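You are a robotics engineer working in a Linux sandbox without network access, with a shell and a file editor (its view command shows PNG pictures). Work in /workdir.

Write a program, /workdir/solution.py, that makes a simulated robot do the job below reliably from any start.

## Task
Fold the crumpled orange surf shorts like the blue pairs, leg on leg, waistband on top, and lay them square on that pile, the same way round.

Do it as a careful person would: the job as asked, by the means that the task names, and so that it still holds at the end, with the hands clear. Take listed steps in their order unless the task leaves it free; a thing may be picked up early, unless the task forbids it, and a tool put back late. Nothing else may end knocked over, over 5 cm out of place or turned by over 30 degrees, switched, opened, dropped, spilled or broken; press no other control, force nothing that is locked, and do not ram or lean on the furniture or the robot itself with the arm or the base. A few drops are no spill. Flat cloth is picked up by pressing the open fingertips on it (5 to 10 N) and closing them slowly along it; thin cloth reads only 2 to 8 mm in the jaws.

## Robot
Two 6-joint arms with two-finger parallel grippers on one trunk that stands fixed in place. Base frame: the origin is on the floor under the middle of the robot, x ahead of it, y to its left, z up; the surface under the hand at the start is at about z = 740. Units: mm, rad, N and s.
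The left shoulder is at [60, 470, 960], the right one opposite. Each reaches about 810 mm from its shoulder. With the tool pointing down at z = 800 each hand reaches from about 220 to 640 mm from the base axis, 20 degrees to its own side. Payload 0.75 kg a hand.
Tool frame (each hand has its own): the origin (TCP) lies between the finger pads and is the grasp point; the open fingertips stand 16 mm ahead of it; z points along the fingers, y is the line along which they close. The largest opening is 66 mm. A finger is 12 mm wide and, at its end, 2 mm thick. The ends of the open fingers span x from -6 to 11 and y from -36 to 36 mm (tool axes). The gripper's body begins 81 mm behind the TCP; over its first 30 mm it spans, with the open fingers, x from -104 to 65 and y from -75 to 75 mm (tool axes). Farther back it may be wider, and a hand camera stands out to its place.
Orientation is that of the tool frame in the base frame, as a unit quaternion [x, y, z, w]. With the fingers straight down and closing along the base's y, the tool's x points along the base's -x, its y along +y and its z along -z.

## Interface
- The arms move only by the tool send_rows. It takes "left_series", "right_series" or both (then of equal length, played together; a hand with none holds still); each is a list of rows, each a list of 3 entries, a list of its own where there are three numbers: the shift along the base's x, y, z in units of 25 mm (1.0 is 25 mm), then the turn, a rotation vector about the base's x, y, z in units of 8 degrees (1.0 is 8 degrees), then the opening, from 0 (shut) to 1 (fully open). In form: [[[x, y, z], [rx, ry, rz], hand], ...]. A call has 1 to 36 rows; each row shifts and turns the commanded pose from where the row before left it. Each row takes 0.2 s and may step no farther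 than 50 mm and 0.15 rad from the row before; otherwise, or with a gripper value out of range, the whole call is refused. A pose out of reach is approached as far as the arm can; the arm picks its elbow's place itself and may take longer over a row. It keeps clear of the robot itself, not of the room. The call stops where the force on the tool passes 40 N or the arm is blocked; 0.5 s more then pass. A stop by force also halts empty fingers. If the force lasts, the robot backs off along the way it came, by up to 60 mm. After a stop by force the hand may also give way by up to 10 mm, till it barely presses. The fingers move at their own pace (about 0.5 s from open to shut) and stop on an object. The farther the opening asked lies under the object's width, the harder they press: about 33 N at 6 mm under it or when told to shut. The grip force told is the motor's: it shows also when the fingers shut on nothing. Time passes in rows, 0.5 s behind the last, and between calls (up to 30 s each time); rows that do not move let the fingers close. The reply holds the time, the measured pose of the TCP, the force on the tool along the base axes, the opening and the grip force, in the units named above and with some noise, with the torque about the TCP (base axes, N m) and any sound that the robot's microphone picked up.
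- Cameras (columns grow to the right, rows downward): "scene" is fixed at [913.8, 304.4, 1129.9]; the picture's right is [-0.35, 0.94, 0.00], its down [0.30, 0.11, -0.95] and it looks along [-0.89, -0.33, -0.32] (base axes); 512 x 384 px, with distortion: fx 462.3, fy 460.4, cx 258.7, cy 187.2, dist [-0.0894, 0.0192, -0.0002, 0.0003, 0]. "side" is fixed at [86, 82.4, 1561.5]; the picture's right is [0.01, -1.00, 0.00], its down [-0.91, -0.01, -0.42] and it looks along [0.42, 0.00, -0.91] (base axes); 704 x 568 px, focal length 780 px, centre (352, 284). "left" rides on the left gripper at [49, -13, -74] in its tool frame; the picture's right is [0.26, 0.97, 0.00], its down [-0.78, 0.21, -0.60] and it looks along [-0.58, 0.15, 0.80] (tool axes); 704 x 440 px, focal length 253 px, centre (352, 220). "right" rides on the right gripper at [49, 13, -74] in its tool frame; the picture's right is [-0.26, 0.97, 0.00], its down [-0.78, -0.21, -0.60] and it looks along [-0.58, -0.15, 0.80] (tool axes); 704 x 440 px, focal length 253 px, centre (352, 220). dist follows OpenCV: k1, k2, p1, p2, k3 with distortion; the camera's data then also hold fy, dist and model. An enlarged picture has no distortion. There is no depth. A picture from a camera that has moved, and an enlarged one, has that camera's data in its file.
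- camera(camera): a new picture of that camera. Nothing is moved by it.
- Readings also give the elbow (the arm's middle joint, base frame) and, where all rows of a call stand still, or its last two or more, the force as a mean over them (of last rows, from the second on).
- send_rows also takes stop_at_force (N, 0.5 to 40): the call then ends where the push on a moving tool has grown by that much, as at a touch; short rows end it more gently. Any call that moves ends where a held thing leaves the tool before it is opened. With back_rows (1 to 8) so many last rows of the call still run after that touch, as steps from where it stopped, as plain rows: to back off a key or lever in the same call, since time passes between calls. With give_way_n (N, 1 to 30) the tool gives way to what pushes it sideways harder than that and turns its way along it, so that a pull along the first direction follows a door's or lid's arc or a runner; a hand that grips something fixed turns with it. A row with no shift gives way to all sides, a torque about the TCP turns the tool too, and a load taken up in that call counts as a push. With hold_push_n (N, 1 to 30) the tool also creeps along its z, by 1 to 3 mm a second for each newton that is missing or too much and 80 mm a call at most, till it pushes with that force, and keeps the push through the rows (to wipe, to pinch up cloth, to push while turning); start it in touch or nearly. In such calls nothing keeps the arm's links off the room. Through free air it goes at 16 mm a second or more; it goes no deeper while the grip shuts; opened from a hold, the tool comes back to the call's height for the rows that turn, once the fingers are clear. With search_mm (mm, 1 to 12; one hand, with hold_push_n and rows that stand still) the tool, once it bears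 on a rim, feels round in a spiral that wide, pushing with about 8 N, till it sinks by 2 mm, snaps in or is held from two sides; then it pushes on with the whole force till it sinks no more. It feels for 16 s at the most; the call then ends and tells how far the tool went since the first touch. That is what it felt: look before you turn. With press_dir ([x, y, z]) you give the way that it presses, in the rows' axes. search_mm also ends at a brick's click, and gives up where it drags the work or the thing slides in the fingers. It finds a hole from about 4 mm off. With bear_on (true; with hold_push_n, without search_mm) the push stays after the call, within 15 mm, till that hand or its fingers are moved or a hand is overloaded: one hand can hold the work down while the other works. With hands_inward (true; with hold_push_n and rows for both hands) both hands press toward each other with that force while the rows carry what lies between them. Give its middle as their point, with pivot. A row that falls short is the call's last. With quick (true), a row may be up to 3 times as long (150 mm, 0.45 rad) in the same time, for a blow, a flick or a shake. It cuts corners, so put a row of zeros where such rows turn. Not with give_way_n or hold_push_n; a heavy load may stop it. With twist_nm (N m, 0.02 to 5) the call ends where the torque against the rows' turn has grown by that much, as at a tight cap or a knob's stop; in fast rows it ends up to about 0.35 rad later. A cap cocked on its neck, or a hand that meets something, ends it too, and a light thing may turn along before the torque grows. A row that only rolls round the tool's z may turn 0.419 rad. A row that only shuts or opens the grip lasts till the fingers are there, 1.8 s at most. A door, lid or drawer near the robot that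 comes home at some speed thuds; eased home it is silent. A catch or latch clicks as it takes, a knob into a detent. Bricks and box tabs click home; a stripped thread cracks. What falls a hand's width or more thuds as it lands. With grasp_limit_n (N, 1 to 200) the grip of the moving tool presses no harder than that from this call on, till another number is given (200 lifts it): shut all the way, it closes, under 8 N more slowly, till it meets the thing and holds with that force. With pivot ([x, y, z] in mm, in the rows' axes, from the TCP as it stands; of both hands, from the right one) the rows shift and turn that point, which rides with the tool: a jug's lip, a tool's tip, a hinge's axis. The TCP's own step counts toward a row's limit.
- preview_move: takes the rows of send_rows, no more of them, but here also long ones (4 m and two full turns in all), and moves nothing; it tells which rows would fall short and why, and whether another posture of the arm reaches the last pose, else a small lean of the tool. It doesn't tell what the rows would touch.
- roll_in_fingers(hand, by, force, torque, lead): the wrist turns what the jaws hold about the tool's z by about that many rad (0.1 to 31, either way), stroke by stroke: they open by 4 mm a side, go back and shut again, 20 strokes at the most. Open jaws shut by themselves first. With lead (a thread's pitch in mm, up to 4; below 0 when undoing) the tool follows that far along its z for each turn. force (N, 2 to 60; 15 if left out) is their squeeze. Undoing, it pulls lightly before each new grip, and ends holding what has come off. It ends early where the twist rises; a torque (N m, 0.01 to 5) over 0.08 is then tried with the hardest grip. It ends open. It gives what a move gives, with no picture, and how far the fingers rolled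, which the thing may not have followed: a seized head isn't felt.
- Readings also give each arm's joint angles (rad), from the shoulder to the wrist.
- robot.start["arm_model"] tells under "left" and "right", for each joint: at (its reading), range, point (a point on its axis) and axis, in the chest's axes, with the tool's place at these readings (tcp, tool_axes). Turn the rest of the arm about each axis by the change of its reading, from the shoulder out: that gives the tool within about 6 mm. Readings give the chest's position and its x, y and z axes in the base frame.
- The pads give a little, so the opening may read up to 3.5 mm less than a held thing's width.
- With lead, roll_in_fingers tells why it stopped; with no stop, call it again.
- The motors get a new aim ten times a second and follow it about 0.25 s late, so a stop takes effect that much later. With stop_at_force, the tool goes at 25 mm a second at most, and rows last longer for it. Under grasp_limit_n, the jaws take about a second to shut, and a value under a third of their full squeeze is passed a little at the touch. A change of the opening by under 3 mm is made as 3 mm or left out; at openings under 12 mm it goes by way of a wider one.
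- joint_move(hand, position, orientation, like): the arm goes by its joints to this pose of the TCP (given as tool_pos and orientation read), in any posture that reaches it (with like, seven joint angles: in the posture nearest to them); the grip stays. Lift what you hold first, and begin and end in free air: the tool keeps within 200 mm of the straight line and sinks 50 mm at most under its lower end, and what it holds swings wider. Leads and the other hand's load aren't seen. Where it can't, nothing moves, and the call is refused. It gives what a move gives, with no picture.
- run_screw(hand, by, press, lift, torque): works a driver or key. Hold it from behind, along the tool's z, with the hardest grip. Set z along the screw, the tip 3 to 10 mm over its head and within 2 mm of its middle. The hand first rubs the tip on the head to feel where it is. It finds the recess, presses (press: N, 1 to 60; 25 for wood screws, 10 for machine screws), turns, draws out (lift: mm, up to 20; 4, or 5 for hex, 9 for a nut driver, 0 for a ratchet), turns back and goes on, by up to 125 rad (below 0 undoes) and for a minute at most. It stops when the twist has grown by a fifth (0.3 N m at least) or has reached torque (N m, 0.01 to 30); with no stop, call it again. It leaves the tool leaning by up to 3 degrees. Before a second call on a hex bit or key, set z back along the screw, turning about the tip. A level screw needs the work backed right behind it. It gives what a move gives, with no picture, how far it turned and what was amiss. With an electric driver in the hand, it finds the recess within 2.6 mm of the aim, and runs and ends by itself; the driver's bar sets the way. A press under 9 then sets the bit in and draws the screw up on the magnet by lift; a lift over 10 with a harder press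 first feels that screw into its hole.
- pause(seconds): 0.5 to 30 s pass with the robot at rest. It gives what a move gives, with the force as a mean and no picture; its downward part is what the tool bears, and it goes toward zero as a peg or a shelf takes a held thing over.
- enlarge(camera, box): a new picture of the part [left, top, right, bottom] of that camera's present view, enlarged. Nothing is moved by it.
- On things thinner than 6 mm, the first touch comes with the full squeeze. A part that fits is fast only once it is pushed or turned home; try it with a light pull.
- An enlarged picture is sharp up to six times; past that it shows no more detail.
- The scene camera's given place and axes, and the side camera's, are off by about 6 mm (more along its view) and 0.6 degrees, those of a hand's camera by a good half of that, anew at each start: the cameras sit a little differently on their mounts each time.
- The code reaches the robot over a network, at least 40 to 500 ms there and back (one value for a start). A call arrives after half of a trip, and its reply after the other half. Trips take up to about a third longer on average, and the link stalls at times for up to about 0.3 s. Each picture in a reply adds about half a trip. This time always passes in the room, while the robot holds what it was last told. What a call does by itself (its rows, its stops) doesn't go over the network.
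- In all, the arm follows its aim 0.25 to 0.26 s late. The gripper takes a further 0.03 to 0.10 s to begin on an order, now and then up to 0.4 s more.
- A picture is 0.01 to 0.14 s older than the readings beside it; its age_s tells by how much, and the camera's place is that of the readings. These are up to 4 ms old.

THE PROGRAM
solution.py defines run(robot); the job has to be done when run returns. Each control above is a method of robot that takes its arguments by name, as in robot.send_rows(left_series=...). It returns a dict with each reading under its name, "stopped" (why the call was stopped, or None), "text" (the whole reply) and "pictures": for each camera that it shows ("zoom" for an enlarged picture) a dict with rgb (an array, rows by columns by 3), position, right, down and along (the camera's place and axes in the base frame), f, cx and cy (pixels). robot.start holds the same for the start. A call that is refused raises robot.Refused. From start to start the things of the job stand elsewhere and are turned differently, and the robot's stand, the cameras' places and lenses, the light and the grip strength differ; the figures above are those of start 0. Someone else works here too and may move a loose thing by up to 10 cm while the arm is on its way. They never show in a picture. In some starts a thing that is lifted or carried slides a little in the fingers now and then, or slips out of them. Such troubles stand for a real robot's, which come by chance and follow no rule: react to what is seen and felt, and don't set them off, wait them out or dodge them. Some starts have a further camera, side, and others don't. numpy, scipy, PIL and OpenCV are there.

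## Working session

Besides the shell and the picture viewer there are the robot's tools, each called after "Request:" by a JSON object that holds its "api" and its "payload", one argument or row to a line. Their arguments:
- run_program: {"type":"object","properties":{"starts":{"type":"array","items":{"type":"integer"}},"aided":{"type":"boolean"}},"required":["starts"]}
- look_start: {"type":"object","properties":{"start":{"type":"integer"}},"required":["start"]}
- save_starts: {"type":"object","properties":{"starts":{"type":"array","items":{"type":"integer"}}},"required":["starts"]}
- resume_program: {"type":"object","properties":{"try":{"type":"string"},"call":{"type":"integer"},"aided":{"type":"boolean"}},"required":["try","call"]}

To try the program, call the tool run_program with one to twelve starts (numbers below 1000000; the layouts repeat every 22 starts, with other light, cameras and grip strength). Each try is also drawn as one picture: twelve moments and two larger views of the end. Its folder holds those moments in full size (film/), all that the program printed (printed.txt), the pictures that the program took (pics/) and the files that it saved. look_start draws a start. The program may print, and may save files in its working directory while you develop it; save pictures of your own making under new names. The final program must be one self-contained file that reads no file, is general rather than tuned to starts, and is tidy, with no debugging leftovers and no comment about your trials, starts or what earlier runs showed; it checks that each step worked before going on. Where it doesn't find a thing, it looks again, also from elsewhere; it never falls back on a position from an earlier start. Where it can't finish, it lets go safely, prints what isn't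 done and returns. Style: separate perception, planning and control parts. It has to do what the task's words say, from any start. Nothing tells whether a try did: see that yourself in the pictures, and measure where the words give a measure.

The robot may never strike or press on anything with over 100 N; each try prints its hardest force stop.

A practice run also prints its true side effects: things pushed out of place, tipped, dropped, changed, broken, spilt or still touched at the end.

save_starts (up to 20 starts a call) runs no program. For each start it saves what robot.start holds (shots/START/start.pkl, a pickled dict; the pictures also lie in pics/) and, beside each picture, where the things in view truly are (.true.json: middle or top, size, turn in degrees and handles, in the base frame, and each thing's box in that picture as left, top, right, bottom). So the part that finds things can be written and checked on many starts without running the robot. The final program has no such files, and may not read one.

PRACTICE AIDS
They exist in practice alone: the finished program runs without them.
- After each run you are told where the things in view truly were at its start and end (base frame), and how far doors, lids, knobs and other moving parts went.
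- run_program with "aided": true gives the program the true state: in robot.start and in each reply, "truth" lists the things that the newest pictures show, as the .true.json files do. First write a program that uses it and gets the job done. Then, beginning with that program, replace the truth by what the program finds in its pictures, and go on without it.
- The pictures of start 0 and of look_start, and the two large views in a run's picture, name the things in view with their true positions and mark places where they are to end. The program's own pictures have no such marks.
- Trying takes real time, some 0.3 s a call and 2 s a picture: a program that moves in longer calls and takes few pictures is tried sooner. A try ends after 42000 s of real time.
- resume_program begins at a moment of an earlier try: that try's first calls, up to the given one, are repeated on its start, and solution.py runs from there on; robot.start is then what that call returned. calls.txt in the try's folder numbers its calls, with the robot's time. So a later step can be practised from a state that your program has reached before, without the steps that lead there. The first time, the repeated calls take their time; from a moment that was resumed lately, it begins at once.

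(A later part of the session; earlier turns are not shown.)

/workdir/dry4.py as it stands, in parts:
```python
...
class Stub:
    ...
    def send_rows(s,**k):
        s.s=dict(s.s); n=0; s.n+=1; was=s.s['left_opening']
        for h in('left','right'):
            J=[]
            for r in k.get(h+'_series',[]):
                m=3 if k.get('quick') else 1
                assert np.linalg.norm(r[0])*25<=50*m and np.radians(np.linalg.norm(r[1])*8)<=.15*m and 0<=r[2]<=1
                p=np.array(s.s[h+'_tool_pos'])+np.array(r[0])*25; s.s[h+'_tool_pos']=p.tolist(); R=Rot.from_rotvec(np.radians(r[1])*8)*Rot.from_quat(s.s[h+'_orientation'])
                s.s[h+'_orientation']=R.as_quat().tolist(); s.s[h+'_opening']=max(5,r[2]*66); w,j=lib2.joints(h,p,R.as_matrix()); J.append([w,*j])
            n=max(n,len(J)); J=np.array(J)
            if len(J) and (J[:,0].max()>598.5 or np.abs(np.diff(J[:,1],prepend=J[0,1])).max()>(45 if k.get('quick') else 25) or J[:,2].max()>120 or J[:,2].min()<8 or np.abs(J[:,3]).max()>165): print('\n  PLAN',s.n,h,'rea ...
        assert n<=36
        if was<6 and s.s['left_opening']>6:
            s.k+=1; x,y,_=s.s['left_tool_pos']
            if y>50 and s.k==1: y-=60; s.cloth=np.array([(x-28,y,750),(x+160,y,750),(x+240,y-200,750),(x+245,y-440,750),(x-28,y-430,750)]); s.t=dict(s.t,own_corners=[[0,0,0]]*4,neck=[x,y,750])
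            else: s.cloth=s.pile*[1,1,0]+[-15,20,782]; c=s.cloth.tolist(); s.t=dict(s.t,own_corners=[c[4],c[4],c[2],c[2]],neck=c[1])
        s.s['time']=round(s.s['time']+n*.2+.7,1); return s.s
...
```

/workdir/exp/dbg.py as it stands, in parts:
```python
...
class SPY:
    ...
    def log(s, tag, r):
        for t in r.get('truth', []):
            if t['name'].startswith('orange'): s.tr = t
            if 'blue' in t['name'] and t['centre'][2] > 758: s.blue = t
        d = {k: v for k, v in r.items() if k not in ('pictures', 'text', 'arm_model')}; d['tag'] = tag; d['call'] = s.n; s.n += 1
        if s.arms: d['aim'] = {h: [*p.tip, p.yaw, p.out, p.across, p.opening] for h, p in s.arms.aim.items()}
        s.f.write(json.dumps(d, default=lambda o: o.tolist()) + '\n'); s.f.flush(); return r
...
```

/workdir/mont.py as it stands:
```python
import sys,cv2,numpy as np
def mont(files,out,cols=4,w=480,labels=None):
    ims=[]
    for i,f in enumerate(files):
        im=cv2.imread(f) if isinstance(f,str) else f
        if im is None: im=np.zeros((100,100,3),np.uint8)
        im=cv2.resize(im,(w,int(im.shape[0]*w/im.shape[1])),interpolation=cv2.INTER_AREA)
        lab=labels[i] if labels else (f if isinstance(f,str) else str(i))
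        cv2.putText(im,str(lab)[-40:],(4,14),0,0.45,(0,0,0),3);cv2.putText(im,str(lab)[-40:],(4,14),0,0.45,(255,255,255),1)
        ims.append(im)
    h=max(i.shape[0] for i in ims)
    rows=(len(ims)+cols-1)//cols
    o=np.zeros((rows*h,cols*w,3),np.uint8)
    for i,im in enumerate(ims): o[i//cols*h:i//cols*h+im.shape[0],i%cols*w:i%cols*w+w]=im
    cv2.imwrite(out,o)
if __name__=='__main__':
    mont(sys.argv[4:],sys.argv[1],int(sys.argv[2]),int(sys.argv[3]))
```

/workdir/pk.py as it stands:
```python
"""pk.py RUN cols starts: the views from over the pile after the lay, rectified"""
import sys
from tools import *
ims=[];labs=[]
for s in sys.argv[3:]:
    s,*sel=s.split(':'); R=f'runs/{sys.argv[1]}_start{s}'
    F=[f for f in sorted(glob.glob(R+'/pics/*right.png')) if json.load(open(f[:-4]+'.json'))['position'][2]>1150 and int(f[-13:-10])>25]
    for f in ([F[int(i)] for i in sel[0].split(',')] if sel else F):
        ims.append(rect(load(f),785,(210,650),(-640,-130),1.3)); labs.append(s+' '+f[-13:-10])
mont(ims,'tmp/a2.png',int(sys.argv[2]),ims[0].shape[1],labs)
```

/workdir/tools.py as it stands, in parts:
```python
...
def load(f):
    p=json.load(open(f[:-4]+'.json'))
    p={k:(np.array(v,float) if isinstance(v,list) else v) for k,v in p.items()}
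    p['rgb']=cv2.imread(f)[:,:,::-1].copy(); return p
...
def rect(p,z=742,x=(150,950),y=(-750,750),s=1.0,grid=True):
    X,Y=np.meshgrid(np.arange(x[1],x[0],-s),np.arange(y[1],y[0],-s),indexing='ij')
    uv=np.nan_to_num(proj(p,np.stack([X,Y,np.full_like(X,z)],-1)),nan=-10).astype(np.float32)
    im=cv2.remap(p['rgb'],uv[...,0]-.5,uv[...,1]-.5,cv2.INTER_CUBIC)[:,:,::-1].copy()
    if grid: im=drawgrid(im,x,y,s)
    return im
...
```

Request:
{"api": "run_program", "payload": {
  "starts": [0,3,5,6,7,8,10,11,12,15,17,18],
  "aided": true
}}

```text
start 0: the program ran to its end; ended at 91 s after 77 calls; force stops 0; side effects: none; picture: runs/019_start0/film.png
truly, at the start (base frame, mm): orange surf shorts middle [443.0, 123.0, 767.0], its own corners (two of the hem, then the upper outer ends) [[492.0, 92.0, 741.0], [467.0, 214.0, 741.0], [479.0, 158.0, 753.0], [531.0, 136.0, 741.0]], the middle of its top edge [446.0, 265.0, 773.0], 24% lying open; folded blue shorts middle [436.0, -410.0, 764.0], turned -89.0 degrees; folded blue shorts middle [428.0, -413.0, 748.0], turned -91.0 degrees
truly, at the end (base frame, mm): orange surf shorts middle [429.0, -439.0, 774.0], its own corners (two of the hem, then the upper outer ends) [[403.0, -546.0, 741.0], [424.0, -589.0, 751.0], [531.0, -575.0, 750.0], [528.0, -557.0, 778.0]], the middle of its top edge [616.0, -413.0, 763.0], 28% lying open
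variant 0; pile err -1 1 , -2 0 cam 6; heap turn err 0 wide 3 4 , 4 3 close 1 3 , 3 -12 lean 5 -6; | d 19 (1 1 2) 4.3 shut 44.5 [4.3, 7.8]; held 51.9 [4.0, 4.0]; dO 61 dW 21; top err 12 CH 298 573 -86; CH 286.0 563.0 lean 92 10 13; shut 64.6 [4.3, 5.8]; hang 67.9 [3.8, 4.2]; [ 280 -245, 273 -299, 231 -376, 218 -420, 59 -402 z 802 767 ] 
dist 200/199; down 71.7 [3.8, 4.2]; [ 281 -103, 306 -157, 243 -269, 224 -262, 59 -278 z 741 750 ] 
a55 274 230 4.2 [ 380 152, 428 142, 456 26, 436 21, 329 -105 z 741 752 ] 
a19 141 229 4.2 [ 373 165, 420 162, 457 51, 439 43, 346 -93 z 741 751 ] 
a-5 16 222 4.2 [ 276 280, 317 303, 400 237, 390 221, 386 56 z 742 752 ] 

seen -21 317 28 330 | O0 276 280, O1 317 306, W2 400 237, W3 388 223, N 387 55 top 823 t 91.0;

start 3: the program ran to its end; ended at 77 s after 73 calls; force stops 0; side effects: none; picture: runs/019_start3/film.png
truly, at the start (base frame, mm): orange surf shorts middle [474.0, 66.0, 767.0], its own corners (two of the hem, then the upper outer ends) [[513.0, 24.0, 741.0], [522.0, 148.0, 741.0], [519.0, 90.0, 753.0], [562.0, 54.0, 741.0]], the middle of its top edge [516.0, 203.0, 773.0], 24% lying open; folded blue shorts middle [436.0, -360.0, 764.0], turned -89.0 degrees; folded blue shorts middle [428.0, -363.0, 748.0], turned -91.0 degrees
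truly, at the end (base frame, mm): orange surf shorts middle [469.0, -257.0, 775.0], its own corners (two of the hem, then the upper outer ends) [[454.0, -454.0, 782.0], [443.0, -186.0, 755.0], [660.0, -144.0, 748.0], [564.0, -387.0, 797.0]], the middle of its top edge [585.0, -206.0, 780.0], 35% lying open
variant 1; pile err -5 18 , 3 11 cam 2; heap turn err 1 wide 2 4 , 5 4 close 1 4 , -9 -1 lean 6 -13; | d 19 (2 2 2) 5.3 shut 35.8 [5.3, 7.0]; held 42.8 [5.0, 2.8]; dO 18 dW 13; top err 3 CH 306 580 -90; CH 293.0 566.0 lean 92 9 13; shut 53.1 [8.7, 8.4]; hang 56.3 [3.4, 7.3]; [ 268 -240, 62 -78, 143 -313, 206 -339, 32 -354 z 772 741 ] 
dist 198/196; down 59.8 [3.4, 7.3]; [ 269 -120, 66 -34, 108 -275, 217 -223, 32 -223 z 748 741 ] 
a60 275 229 7.0 [ 373 105, 148 -14, 334 -140, 401 0, 258 -119 z 742 756 ] 
a24 139 228 7.0 [ 288 192, 150 -16, 370 -68, 358 101, 293 -75 z 774 755 ] 
a-2 15 220 6.7 [ 155 253, 149 -15, 367 -54, 267 188, 290 7 z 782 755 ] 

seen -9 342 -120 258 | O0 155 253, O1 149 -15, W2 367 -54, W3 267 188, N 291 7 top 814 t 77.0;

start 5: the program ran to its end; ended at 93 s after 78 calls; force stops 0; side effects: none; picture: runs/019_start5/film.png
truly, at the start (base frame, mm): orange surf shorts middle [480.0, 6.0, 767.0], its own corners (two of the hem, then the upper outer ends) [[526.0, -30.0, 741.0], [514.0, 94.0, 741.0], [520.0, 37.0, 753.0], [570.0, 9.0, 741.0]], the middle of its top edge [499.0, 147.0, 773.0], 24% lying open; folded blue shorts middle [436.0, -410.0, 764.0], turned -89.0 degrees; folded blue shorts middle [428.0, -413.0, 748.0], turned -91.0 degrees
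truly, at the end (base frame, mm): orange surf shorts middle [436.0, -436.0, 782.0], its own corners (two of the hem, then the upper outer ends) [[423.0, -572.0, 773.0], [476.0, -577.0, 776.0], [510.0, -573.0, 757.0], [515.0, -583.0, 785.0]], the middle of its top edge [615.0, -439.0, 770.0], 29% lying open
variant 2; pile err -4 12 , 1 5 cam 2; heap turn err 0 wide -0 5 , 2 9 close -3 4 , -5 2 lean 0 -0; | d 19 (-2 1 -2) 3.8 shut 48.3 [3.8, 8.1]; held 55.5 [3.5, 4.9]; dO 36 dW 11; top err 9 CH 274 555 -94; CH 268.0 543.0 lean 92 2 3; shut 67.6 [4.6, 5.5]; hang 70.9 [4.6, 3.5]; [ 277 -254, 242 -236, 228 -347, 232 -398, 64 -397 z 787 751 ] 
dist 194/196; down 74.8 [4.3, 3.5]; [ 290 -138, 237 -156, 236 -251, 228 -257, 60 -271 z 752 741 ] 
a53 234 269 3.5 [ 357 211, 346 155, 413 128, 413 128, 344 -24 z 751 742 ] 
a29 148 269 3.5 [ 287 277, 297 223, 364 226, 364 228, 366 56 z 752 741 ] 
a-7 16 222 3.2 [ 123 319, 176 324, 209 322, 210 330, 317 190 z 774 779 ] 

seen -21 316 16 328 | O0 123 319, O1 176 325, W2 210 322, W3 215 332, N 317 190 top 819 t 92.8;

start 6: the program ran to its end; ended at 106 s after 82 calls; force stops 0; side effects: none; picture: runs/019_start6/film.png
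truly, at the start (base frame, mm): orange surf shorts middle [447.0, 39.0, 767.0], its own corners (two of the hem, then the upper outer ends) [[496.0, 9.0, 741.0], [471.0, 130.0, 741.0], [483.0, 74.0, 753.0], [535.0, 52.0, 741.0]], the middle of its top edge [450.0, 181.0, 773.0], 24% lying open
truly, at the end (base frame, mm): orange surf shorts middle [462.0, -337.0, 773.0], its own corners (two of the hem, then the upper outer ends) [[456.0, -529.0, 775.0], [460.0, -265.0, 752.0], [655.0, -271.0, 747.0], [533.0, -505.0, 768.0]], the middle of its top edge [592.0, -332.0, 787.0], 37% lying open
variant 3; pile err -12 10 , 1 10 cam 6; heap turn err 1 wide 2 14 , 10 15 close -4 13 , -3 -4 lean 0 -0; | d 19 (-4 0 -3) 4.5 shut 57.0 [4.5, 4.2]; held 64.4 [3.8, 3.8]; dO 33 dW 3; top err 14 CH 277 559 -81; CH 266.0 548.0 lean 92 6 8; shut 77.8 [7.3, 3.1]; hang 81.8 [3.5, 2.8]; [ 257 -268, 28 -193, 154 -349, 234 -385, 65 -425 z 761 772 ] 
dist 204/204; down 85.8 [3.5, 2.8]; [ 267 -170, 31 -109, 144 -268, 239 -245, 65 -281 z 750 747 ] 
a52 237 274 2.8 [ 347 -33, 96 -38, 232 -177, 345 -95, 185 -177 z 748 751 ] 
a28 149 273 2.8 [ 340 12, 99 -41, 220 -189, 344 -48, 203 -158 z 748 752 ] 
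a-8 14 220 2.8 [ 284 148, 97 -38, 236 -174, 319 78, 237 -84 z 774 753 ] 

seen -15 332 -96 283 | O0 284 148, O1 97 -38, W2 236 -174, W3 320 76, N 237 -86 top 817 t 105.0;

start 7: the program ran to its end; ended at 92 s after 76 calls; force stops 0; side effects: none; picture: runs/019_start7/film.png
truly, at the start (base frame, mm): orange surf shorts middle [488.0, 18.0, 767.0], its own corners (two of the hem, then the upper outer ends) [[536.0, -14.0, 741.0], [515.0, 108.0, 741.0], [525.0, 51.0, 753.0], [576.0, 28.0, 741.0]], the middle of its top edge [496.0, 160.0, 773.0], 24% lying open; folded blue shorts middle [436.0, -410.0, 764.0], turned -89.0 degrees; folded blue shorts middle [428.0, -413.0, 748.0], turned -91.0 degrees
truly, at the end (base frame, mm): orange surf shorts middle [449.0, -464.0, 778.0], its own corners (two of the hem, then the upper outer ends) [[426.0, -548.0, 774.0], [443.0, -601.0, 742.0], [493.0, -609.0, 743.0], [512.0, -615.0, 777.0]], the middle of its top edge [618.0, -492.0, 761.0], 27% lying open
variant 4; pile err 9 2 , 7 -5 cam 4; heap turn err -1 wide -8 -0 , -6 7 close -5 0 , 2 0 lean 0 -0; | d 19 (4 0 11) 3.6 shut 45.3 [3.6, 7.7]; held 52.6 [3.4, 6.7]; dO 25 dW 26; top err 20 CH 269 542 -102; CH 279.0 548.0 lean 92 2 3; shut 65.6 [8.0, 8.1]; hang 68.9 [3.5, 3.3]; [ 256 -220, 277 -231, 259 -307, 248 -373, 88 -343 z 795 749 ] 
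dist 189/190; down 72.9 [3.4, 3.3]; [ 228 -85, 284 -194, 235 -256, 217 -260, 57 -264 z 742 749 ] 
a56 286 280 3.2 [ 227 -88, 273 -196, 223 -238, 206 -239, 50 -218 z 741 749 ] 
a28 180 276 3.2 [ 226 -74, 295 -157, 257 -209, 240 -215, 85 -235 z 741 750 ] 
a-13 15 221 3.2 [ 247 84, 302 76, 318 28, 326 12, 222 -114 z 774 742 ] 

seen -18 298 43 361 | O0 247 84, O1 302 76, W2 318 28, W3 327 10, N 222 -114 top 830 t 92.0;

start 8: the program ran to its end; ended at 78 s after 70 calls; force stops 0; side effects: none; picture: runs/019_start8/film.png
truly, at the start (base frame, mm): orange surf shorts middle [451.0, 93.0, 767.0], its own corners (two of the hem, then the upper outer ends) [[491.0, 52.0, 741.0], [497.0, 176.0, 741.0], [495.0, 118.0, 753.0], [539.0, 84.0, 741.0]], the middle of its top edge [489.0, 231.0, 773.0], 24% lying open; folded blue shorts middle [436.0, -410.0, 764.0], turned -89.0 degrees; folded blue shorts middle [428.0, -413.0, 748.0], turned -91.0 degrees
truly, at the end (base frame, mm): orange surf shorts middle [450.0, -456.0, 780.0], its own corners (two of the hem, then the upper outer ends) [[378.0, -586.0, 769.0], [414.0, -607.0, 759.0], [507.0, -594.0, 742.0], [518.0, -603.0, 770.0]], the middle of its top edge [637.0, -468.0, 750.0], 29% lying open
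variant 5; pile err 6 14 , 9 4 cam 2; heap turn err -2 wide -2 -10 , -11 -5 close -0 -9 , -4 7 lean 12 0; | d 19 (1 2 -0) 3.4 shut 35.3 [3.4, 6.5]; held 42.5 [3.1, 5.4]; dO 20 dW 14; top err 2 CH 263 543 -118; CH 279.0 554.0 lean 92 1 2; shut 53.3 [7.1, 3.4]; hang 56.5 [3.4, 3.4]; [ 272 -247, 281 -265, 220 -322, 216 -386, 38 -351 z 785 785 ] 
dist 200/197; down 60.1 [3.4, 3.4]; [ 292 -126, 293 -194, 228 -255, 214 -263, 38 -266 z 741 753 ] 
a57 287 283 3.4 [ 301 -131, 298 -191, 225 -241, 210 -245, 37 -222 z 741 753 ] 
a28 180 277 3.4 [ 334 -14, 353 -60, 316 -140, 309 -150, 148 -224 z 748 753 ] 
a-13 13 220 3.1 [ 282 207, 314 180, 332 87, 343 81, 255 -76 z 770 759 ] 

seen -12 330 36 349 | O0 282 208, O1 313 180, W2 331 88, W3 343 81, N 255 -76 top 827 t 77.4;

start 10: the program ran to its end; ended at 99 s after 72 calls; force stops 0; side effects: none; picture: runs/019_start10/film.png
truly, at the start (base frame, mm): orange surf shorts middle [464.0, 24.0, 767.0], its own corners (two of the hem, then the upper outer ends) [[505.0, -16.0, 741.0], [507.0, 108.0, 741.0], [507.0, 51.0, 753.0], [553.0, 18.0, 741.0]], the middle of its top edge [498.0, 163.0, 773.0], 24% lying open
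truly, at the end (base frame, mm): orange surf shorts middle [452.0, -435.0, 781.0], its own corners (two of the hem, then the upper outer ends) [[436.0, -576.0, 777.0], [485.0, -576.0, 779.0], [525.0, -567.0, 746.0], [540.0, -575.0, 772.0]], the middle of its top edge [632.0, -431.0, 754.0], 29% lying open
variant 6; pile err 7 0 , 4 -6 cam 2; heap turn err -1 wide -5 2 , -4 8 close -4 2 , 4 -4 lean 0 -0; | d 19 (2 1 6) 4.8 shut 46.8 [4.8, 6.6]; held 54.4 [4.4, 5.2]; dO 23 dW 13; top err 7 CH 272 545 -101; CH 277.0 549.0 lean 92 4 5; shut 69.2 [4.8, 7.0]; hang 72.7 [4.8, 6.0]; [ 287 -239, 276 -260, 231 -356, 237 -398, 74 -401 z 791 748 ] 
dist 194/194; down 76.9 [4.8, 6.0]; [ 288 -136, 269 -196, 228 -269, 218 -269, 57 -277 z 753 753 ] 
a55 274 228 4.4 [ 403 184, 436 137, 463 82, 459 74, 380 -64 z 753 753 ] 
a19 138 224 4.4 [ 282 278, 327 264, 375 245, 377 237, 416 80 z 753 754 ] 
a-5 14 220 4.4 [ 136 324, 185 324, 225 318, 239 325, 334 184 z 778 780 ] 

seen -7 315 14 320 | O0 136 324, O1 185 325, W2 225 317, W3 240 325, N 335 183 top 824 t 98.5;

start 11: the program ran to its end; ended at 82 s after 74 calls; force stops 0; side effects: none; picture: runs/019_start11/film.png
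truly, at the start (base frame, mm): orange surf shorts middle [469.0, 63.0, 767.0], its own corners (two of the hem, then the upper outer ends) [[505.0, 19.0, 741.0], [520.0, 143.0, 741.0], [514.0, 85.0, 753.0], [556.0, 48.0, 741.0]], the middle of its top edge [516.0, 198.0, 773.0], 24% lying open; folded blue shorts middle [436.0, -410.0, 764.0], turned -89.0 degrees; folded blue shorts middle [428.0, -413.0, 748.0], turned -91.0 degrees
truly, at the end (base frame, mm): orange surf shorts middle [490.0, -327.0, 774.0], its own corners (two of the hem, then the upper outer ends) [[412.0, -549.0, 778.0], [473.0, -235.0, 742.0], [685.0, -175.0, 747.0], [569.0, -487.0, 796.0]], the middle of its top edge [615.0, -312.0, 777.0], 40% lying open
variant 7; pile err 0 7 , 2 2 cam 2; heap turn err 1 wide 4 -3 , 6 -8 close 6 -4 , -2 -6 lean 5 -11; | d 19 (1 -1 -1) 4.9 shut 38.3 [4.9, 4.2]; held 45.8 [4.6, 2.7]; dO 17 dW 16; top err 2 CH 306 578 -98; CH 295.0 569.0 lean 92 8 11; shut 57.3 [11.8, 6.8]; hang 60.6 [11.0, 3.0]; [ 294 -248, 61 -164, 164 -402, 220 -399, 48 -405 z 800 742 ] 
dist 189/196; down 64.2 [11.0, 3.0]; [ 293 -129, 50 -126, 159 -322, 229 -277, 51 -281 z 742 741 ] 
a55 276 228 3.0 [ 384 168, 177 -16, 380 -126, 433 28, 305 -109 z 742 742 ] 
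a20 140 225 3.0 [ 265 248, 179 -16, 394 -84, 371 132, 330 -50 z 767 742 ] 
a-5 17 220 3.0 [ 113 297, 179 -16, 391 -72, 271 238, 319 65 z 778 742 ] 

seen -17 352 -126 305 | O0 113 297, O1 179 -16, W2 392 -72, W3 271 238, N 320 64 top 816 t 81.8;

start 12: the program ran to its end; ended at 98 s after 75 calls; force stops 0; side effects: none; picture: runs/019_start12/film.png
truly, at the start (base frame, mm): orange surf shorts middle [491.0, 3.0, 767.0], its own corners (two of the hem, then the upper outer ends) [[534.0, -34.0, 741.0], [529.0, 90.0, 741.0], [532.0, 32.0, 753.0], [580.0, 2.0, 741.0]], the middle of its top edge [517.0, 144.0, 773.0], 24% lying open; folded blue shorts middle [436.0, -410.0, 764.0], turned -89.0 degrees; folded blue shorts middle [428.0, -413.0, 748.0], turned -91.0 degrees
truly, at the end (base frame, mm): orange surf shorts middle [439.0, -435.0, 783.0], its own corners (two of the hem, then the upper outer ends) [[401.0, -511.0, 773.0], [394.0, -589.0, 778.0], [544.0, -571.0, 760.0], [556.0, -560.0, 798.0]], the middle of its top edge [635.0, -412.0, 761.0], 29% lying open
variant 8; pile err 13 10 , 14 -6 cam 2; heap turn err -1 wide 3 -10 , -4 -11 close 1 -10 , 1 5 lean 0 -0; | d 19 (3 1 7) 3.2 | d 28 (3 1 10) 3.9 shut 50.3 [3.9, 6.2]; held 57.9 [3.7, 5.5]; dO 37 dW 25; top err -7 CH 277 552 -113; CH 275.0 551.0 lean 92 1 2; shut 71.0 [8.5, 6.9]; hang 74.6 [7.8, 4.4]; [ 287 -225, 328 -253, 262 -322, 243 -375, 79 -347 z 817 787 ] 
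dist 197/199; down 78.7 [8.1, 4.1]; [ 266 -67, 342 -125, 261 -268, 235 -276, 74 -288 z 741 752 ] 
a52 237 272 4.4 [ 283 2, 373 -3, 326 -143, 303 -153, 147 -201 z 755 750 ] 
a29 148 270 4.4 [ 268 77, 338 111, 357 -38, 343 -59, 220 -166 z 774 749 ] 
a-7 15 220 4.4 [ 170 180, 220 240, 314 122, 312 105, 265 -55 z 773 779 ] 

seen -16 339 27 344 | O0 170 180, O1 220 240, W2 314 121, W3 314 105, N 266 -56 top 832 t 97.8;

start 15: the program ran to its end; ended at 82 s after 75 calls; force stops 0; side effects: none; picture: runs/019_start15/film.png
truly, at the start (base frame, mm): orange surf shorts middle [465.0, 72.0, 767.0], its own corners (two of the hem, then the upper outer ends) [[511.0, 37.0, 741.0], [497.0, 160.0, 741.0], [504.0, 103.0, 753.0], [554.0, 77.0, 741.0]], the middle of its top edge [481.0, 213.0, 773.0], 24% lying open; folded blue shorts middle [436.0, -410.0, 764.0], turned -89.0 degrees; folded blue shorts middle [428.0, -413.0, 748.0], turned -91.0 degrees
truly, at the end (base frame, mm): orange surf shorts middle [460.0, -324.0, 776.0], its own corners (two of the hem, then the upper outer ends) [[440.0, -547.0, 786.0], [435.0, -251.0, 757.0], [603.0, -121.0, 747.0], [548.0, -490.0, 800.0]], the middle of its top edge [590.0, -314.0, 774.0], 40% lying open
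variant 9; pile err 6 4 , 7 -2 cam 2; heap turn err -1 wide -6 2 , -4 11 close -4 3 , 3 2 lean 1 -2; | d 19 (-3 1 -4) 4.8 shut 40.3 [4.8, 6.8]; held 47.6 [4.8, 6.2]; dO 34 dW 24; top err 8 CH 260 532 -98; CH 271.0 547.0 lean 92 4 5; shut 58.2 [9.6, 7.6]; hang 61.4 [8.6, 6.4]; [ 299 -281, 95 -131, 155 -336, 251 -392, 96 -416 z 777 759 ] 
dist 198/198; down 65.0 [8.6, 6.2]; [ 301 -148, 93 -62, 107 -304, 267 -244, 92 -273 z 754 741 ] 
a52 235 271 6.0 [ 358 203, 141 -3, 245 -178, 393 112, 304 -32 z 753 761 ] 
a29 147 273 3.2 [ 296 263, 141 -2, 263 -166, 355 181, 313 9 z 752 760 ] 
a-7 14 221 3.2 [ 142 296, 141 -0, 310 -128, 249 240, 295 65 z 787 757 ] 

seen -25 289 -110 295 | O0 141 296, O1 141 -0, W2 311 -128, W3 250 240, N 295 65 top 835 t 82.1;

start 17: the program ran to its end; ended at 108 s after 78 calls; force stops 0; side effects: none; picture: runs/019_start17/film.png
truly, at the start (base frame, mm): orange surf shorts middle [437.0, 127.0, 767.0], its own corners (two of the hem, then the upper outer ends) [[483.0, 91.0, 741.0], [472.0, 215.0, 741.0], [477.0, 157.0, 753.0], [526.0, 129.0, 741.0]], the middle of its top edge [457.0, 268.0, 773.0], 24% lying open; folded blue shorts middle [436.0, -310.0, 764.0], turned -89.0 degrees; folded blue shorts middle [428.0, -313.0, 748.0], turned -91.0 degrees
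truly, at the end (base frame, mm): orange surf shorts middle [434.0, -354.0, 780.0], its own corners (two of the hem, then the upper outer ends) [[361.0, -467.0, 753.0], [375.0, -493.0, 758.0], [530.0, -495.0, 746.0], [540.0, -486.0, 775.0]], the middle of its top edge [634.0, -340.0, 751.0], 29% lying open
variant 10; pile err 5 1 , 1 -4 cam 2; heap turn err 2 wide 6 3 , 10 -6 close 5 2 , 4 -6 lean 12 -18; | d 19 (-1 -0 -0) 4.3 shut 55.6 [4.3, 9.0]; held 63.2 [4.0, 3.7]; dO 21 dW 15; top err -0 CH 323 597 -78; CH 298.0 576.0 lean 92 15 21; shut 78.5 [4.3, 4.7]; hang 82.0 [4.0, 4.3]; [ 298 -136, 310 -165, 218 -290, 194 -324, 39 -287 z 820 797 ] 
dist 200/199; down 86.3 [4.0, 4.3]; [ 290 -12, 311 -38, 243 -177, 224 -167, 57 -182 z 746 741 ] 
a62 282 284 4.3 [ 365 247, 398 239, 434 92, 412 90, 307 -37 z 741 742 ] 
a34 178 283 4.3 [ 273 314, 306 323, 416 211, 399 197, 367 32 z 741 741 ] 
a-9 14 222 4.3 [ 62 315, 76 340, 229 345, 237 335, 336 193 z 753 759 ] 

seen -34 315 37 341 | O0 61 314, O1 75 340, W2 230 345, W3 240 336, N 336 192 top 828 t 107.1;

start 18: the program ran to its end; ended at 110 s after 83 calls; force stops 0; side effects: none; picture: runs/019_start18/film.png
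truly, at the start (base frame, mm): orange surf shorts middle [476.0, 23.0, 767.0], its own corners (two of the hem, then the upper outer ends) [[518.0, -17.0, 741.0], [519.0, 108.0, 741.0], [519.0, 50.0, 753.0], [565.0, 17.0, 741.0]], the middle of its top edge [509.0, 162.0, 773.0], 24% lying open; folded blue shorts middle [436.0, -410.0, 764.0], turned -89.0 degrees; folded blue shorts middle [428.0, -413.0, 748.0], turned -91.0 degrees
truly, at the end (base frame, mm): orange surf shorts middle [462.0, -323.0, 778.0], its own corners (two of the hem, then the upper outer ends) [[449.0, -524.0, 783.0], [450.0, -244.0, 750.0], [611.0, -133.0, 755.0], [529.0, -482.0, 790.0]], the middle of its top edge [578.0, -304.0, 782.0], 35% lying open
variant 11; pile err -11 12 , 3 11 cam 5; heap turn err 2 wide -2 12 , 7 15 close -5 12 , -3 -2 lean 0 -0; | d 19 (-0 0 1) 3.9 shut 59.9 [3.9, 4.7]; held 67.3 [3.9, 4.3]; dO 39 dW 8; top err 13 CH 282 563 -89; CH 269.0 547.0 lean 92 5 6; shut 81.6 [5.9, 3.9]; hang 85.1 [5.5, 2.3]; [ 256 -277, 57 -147, 143 -337, 229 -379, 71 -420 z 754 768 ] 
dist 202/200; down 89.3 [5.5, 2.3]; [ 274 -173, 65 -79, 89 -315, 255 -246, 77 -276 z 751 746 ] 
a56 286 279 2.3 [ 386 158, 157 -6, 282 -152, 416 95, 307 -49 z 752 752 ] 
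a28 179 278 2.3 [ 322 225, 157 -6, 289 -146, 359 165, 314 -15 z 752 752 ] 
a-13 17 219 2.3 [ 150 273, 156 -7, 319 -115, 230 233, 283 55 z 783 750 ] 

seen -12 327 -120 277 | O0 150 273, O1 156 -7, W2 319 -115, W3 231 232, N 283 55 top 827 t 109.7;
```

```bash
cd /workdir && ls runs | grep 019 | tr '\n' ' '; python pk.py 019 4 0 5 7 8 10 12 17 3
```

```text
019_start0 019_start10 019_start11 019_start12 019_start15 019_start17 019_start18 019_start3 019_start5 019_start6 019_start7 019_start8 
```

View /workdir/tmp/a2.png

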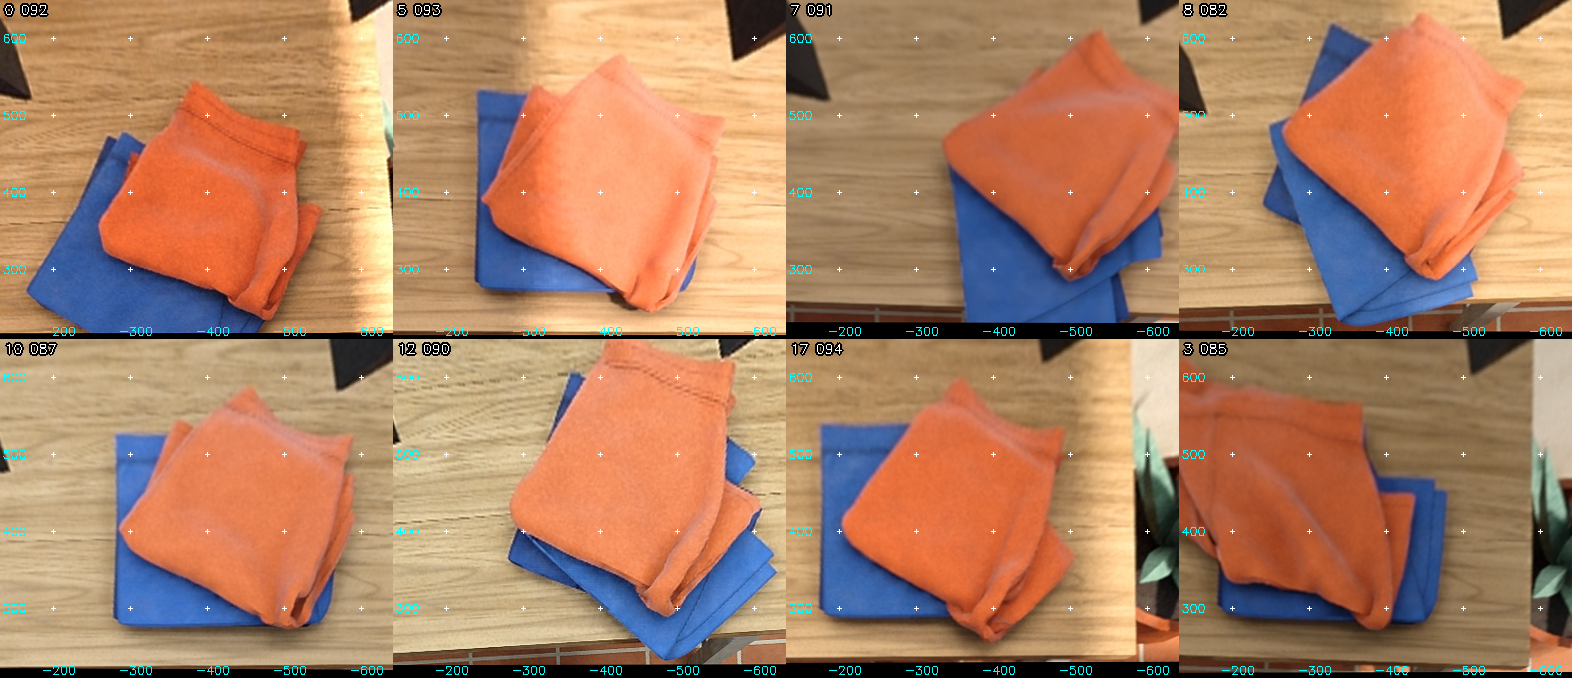

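```bash
cd /workdir && cat > pm.py <<'E'
"""pm.py RUN starts: when the pile moved"""
import sys,json,numpy as np
from scipy.spatial.transform import Rotation as Rot
def tip(d,h): return np.array(d[h+'_tool_pos'])+16*Rot.from_quat(d[h+'_orientation']).as_matrix()[:,2]
I=lambda v:' '.join('%.0f'%x for x in v)
for s in sys.argv[2:]:
    last=None; pos=''; print(s,end=': ')
    for l in open(f'runs/{sys.argv[1]}_start{s}/log.jsonl'):
        d=json.loads(l)
        if 'left_tool_pos' in d: pos=f"t{d['time']} R {I(tip(d,'right'))} F {I(d['right_force'])}"
        b=[(*t['centre'][:2],t['yaw']) for t in d.get('truth',[]) if 'blue' in t['name'] and t['centre'][2]>758]
        if b and (last is None or np.abs(np.subtract(b[0],last)).max()>2):
            if last is not None: print(f"[{d['call']} {pos} -> {I(np.subtract(b[0],last))}]",end=' ')
            last=b[0]
    print()
E
python pm.py 019 0 3 5 6 7 8 10 11 12 15 17 18; python - <<'E'
from tools import *
ims=[];L=[]
for s in (7,10,12):
    F=sorted(glob.glob(f'runs/019_start{s}/pics/*left.png'))[-4:]
    for f in F: ims.append(rect(load(f),770,(200,800),(-640,100),1.9)); L.append(f'{s} '+f[-13:-4])
mont(ims,'tmp/a2.png',4,ims[0].shape[1],L)
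E
```

```text
0: [66 t78.4 R 617 -301 791 F -13 -1 -0 -> -2 -4 -6] [69 t82.5 R 570 -479 783 F 9 1 -2 -> -5 1 -3] [71 t84.8 R 436 -479 794 F 6 -1 -3 -> -78 43 -24] 
3: 
5: 
6: [72 t92.8 R 576 -323 798 F -6 3 6 -> -22 -31 -20] [74 t96.2 R 524 -514 789 F 5 0 -1 -> -38 -5 -19] [76 t98.2 R 435 -514 792 F 5 -0 -2 -> -28 14 -8] 
7: [66 t80.0 R 632 -347 789 F -11 1 1 -> 1 -36 -27] [67 t81.7 R 646 -464 789 F -5 1 0 -> -13 -26 -24] [68 t83.2 R 587 -534 783 F 10 -0 -2 -> -41 -4 -17] [70 t85.3 R 481 -529 790 F 8 -1 -1 -> -47 23 -14] 
8: [60 t66.6 R 632 -337 790 F -11 1 1 -> -3 -30 -27] [61 t68.3 R 639 -454 779 F 7 1 -3 -> -26 -5 -25] [62 t69.8 R 583 -528 785 F 8 -1 -3 -> -29 10 -20] 
10: 
11: 
12: [65 t85.9 R 592 -347 795 F -4 0 -0 -> -19 -43 -25] [66 t87.8 R 592 -465 795 F 9 2 -0 -> -23 -21 -21] 
15: 
17: 
18: 
```

View /workdir/tmp/a2.png

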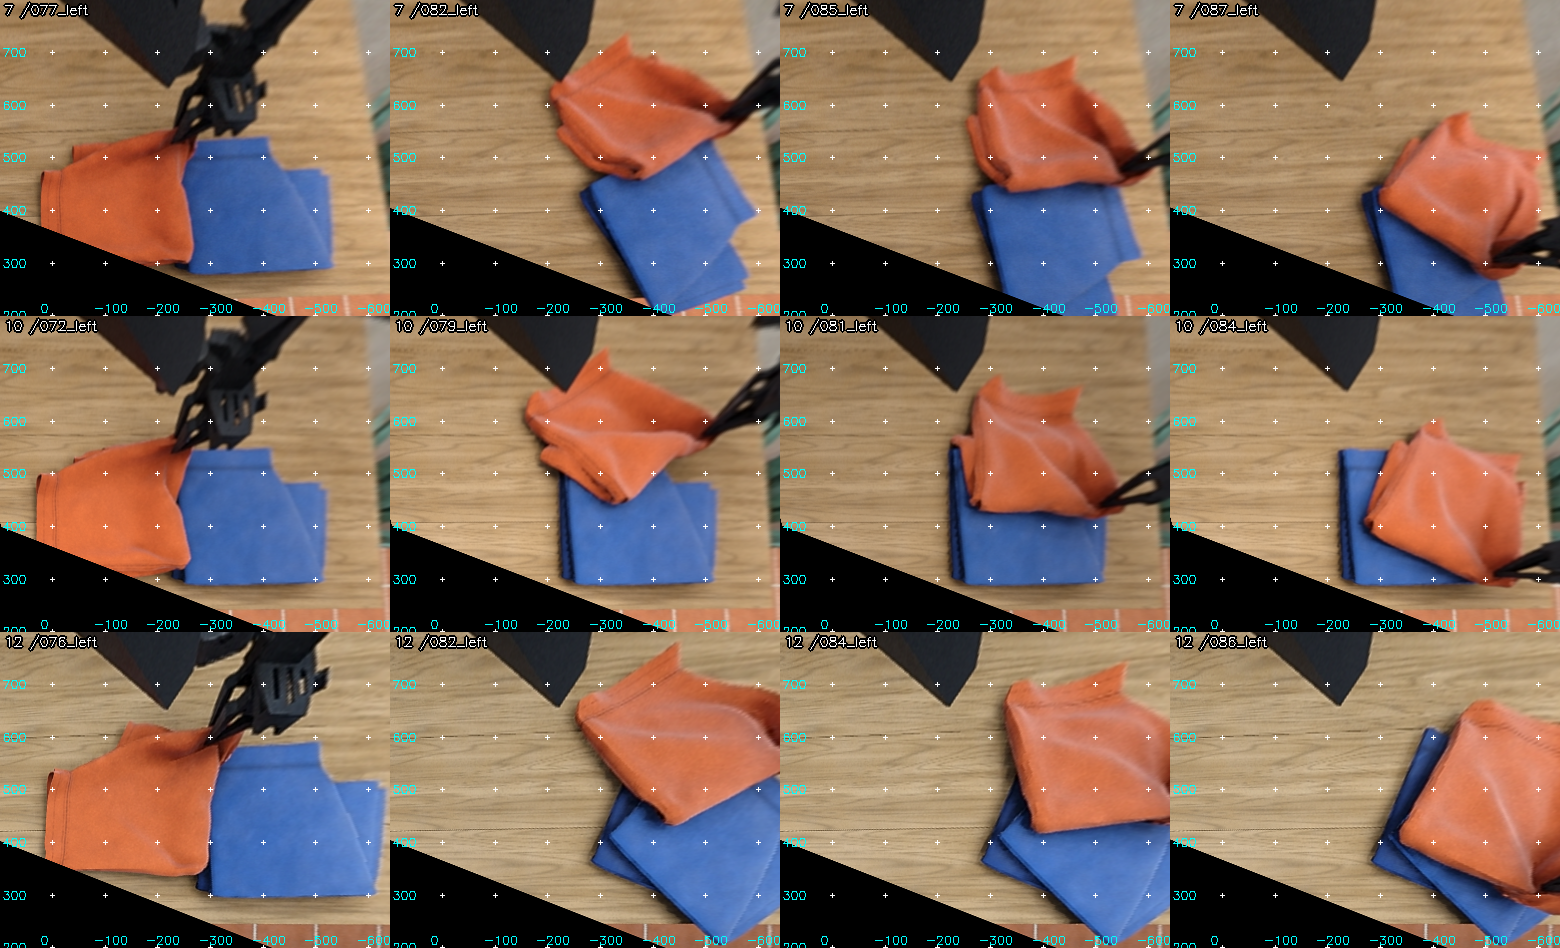

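```bash
cd /workdir && python - <<'E'
from tools import *
from scipy.spatial.transform import Rotation as Rot
def tip(d,h): return np.array(d[h+'_tool_pos'])+16*Rot.from_quat(d[h+'_orientation']).as_matrix()[:,2]
I=lambda v:' '.join('%.0f'%x for x in v)
ims=[];labs=[]
for s in (3,6,11,15,18,8,0,5,7,10,12,17):
    R=f'runs/019_start{s}'; L=[json.loads(l) for l in open(R+'/log.jsonl')]
    i=[k for k,d in enumerate(L) if d['tag'] in('cam side','cam scene')][-1]
    t=[x for x in L[i]['truth'] if x['name'].startswith('orange')][0]; c=np.array(t['own_corners'])
    j=[k for k,d in enumerate(L) if k>i and d.get('right_opening',66)<15][0]
    print(s,'O1-O0',I(c[1]-c[0]),'| W2-W3',I(c[2]-c[3]),'| shut tip',I(tip(L[j],'right')),'aim',I(L[j]['aim']['right'][:6]),'F',I(L[j]['right_force']),'grip',L[j]['right_grip_force'],L[j]['right_opening'],'hang',I(L[j+1]['aim']['right'][:6]))
    n=sum(d['tag']=='cam right' for d in L[:j]); f=sorted(glob.glob(R+'/pics/*right.png'))[n]; ims.append(cv2.imread(f)[0:330,100:620]); labs.append(str(s))
mont(ims,'tmp/a2.png',6,320,labs)
E
```

```text
3 O1-O0 7 -3 -16 | W2-W3 13 0 -33 | shut tip 523 -92 750 aim 517 -91 737 92 9 13 F 7 4 10 grip 20.0 8.4 hang 540 65 975 92 45 20
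6 O1-O0 -20 -22 14 | W2-W3 3 -1 -31 | shut tip 502 -83 748 aim 499 -84 737 92 6 8 F 1 2 9 grip 33.0 3.1 hang 542 65 975 92 46 20
11 O1-O0 1 9 -14 | W2-W3 16 4 -34 | shut tip 525 -96 747 aim 520 -98 737 92 8 11 F 7 6 7 grip 6.3 6.8 hang 546 65 975 92 46 20
15 O1-O0 -19 -22 17 | W2-W3 5 -23 -21 | shut tip 501 -98 744 aim 500 -98 737 92 4 5 F 7 5 7 grip 19.4 7.6 hang 553 65 975 92 48 20
18 O1-O0 -24 -28 12 | W2-W3 8 -2 -30 | shut tip 506 -87 748 aim 501 -91 737 92 5 6 F 7 6 8 grip 3.6 3.9 hang 539 65 975 92 45 20
8 O1-O0 18 -8 -1 | W2-W3 14 -3 -30 | shut tip 510 -122 744 aim 506 -121 737 92 1 2 F 2 2 6 grip 32.1 3.4 hang 553 65 975 92 48 20
0 O1-O0 -59 2 -15 | W2-W3 18 11 -28 | shut tip 519 -85 749 aim 515 -87 737 92 10 13 F 6 6 8 grip 24.0 5.8 hang 547 65 975 92 46 0
5 O1-O0 -27 -9 22 | W2-W3 10 -5 -29 | shut tip 497 -94 747 aim 494 -95 737 92 2 3 F 6 5 9 grip 21.5 5.5 hang 541 65 975 92 44 0
7 O1-O0 24 -5 -2 | W2-W3 25 -6 -24 | shut tip 507 -103 742 aim 504 -104 737 92 2 3 F 8 6 7 grip 7.1 8.1 hang 549 65 975 92 46 0
10 O1-O0 -5 -20 10 | W2-W3 13 3 -32 | shut tip 507 -105 742 aim 503 -104 737 92 4 5 F 5 3 7 grip 19.5 7.0 hang 550 65 975 92 46 0
12 O1-O0 35 10 -8 | W2-W3 25 0 -28 | shut tip 508 -115 744 aim 504 -116 737 92 1 2 F 7 5 7 grip 26.9 6.9 hang 561 65 975 92 48 0
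17 O1-O0 11 14 -12 | W2-W3 11 10 -28 | shut tip 533 -74 749 aim 530 -76 737 92 15 21 F 9 6 5 grip 25.1 4.7 hang 554 65 975 92 47 0
```

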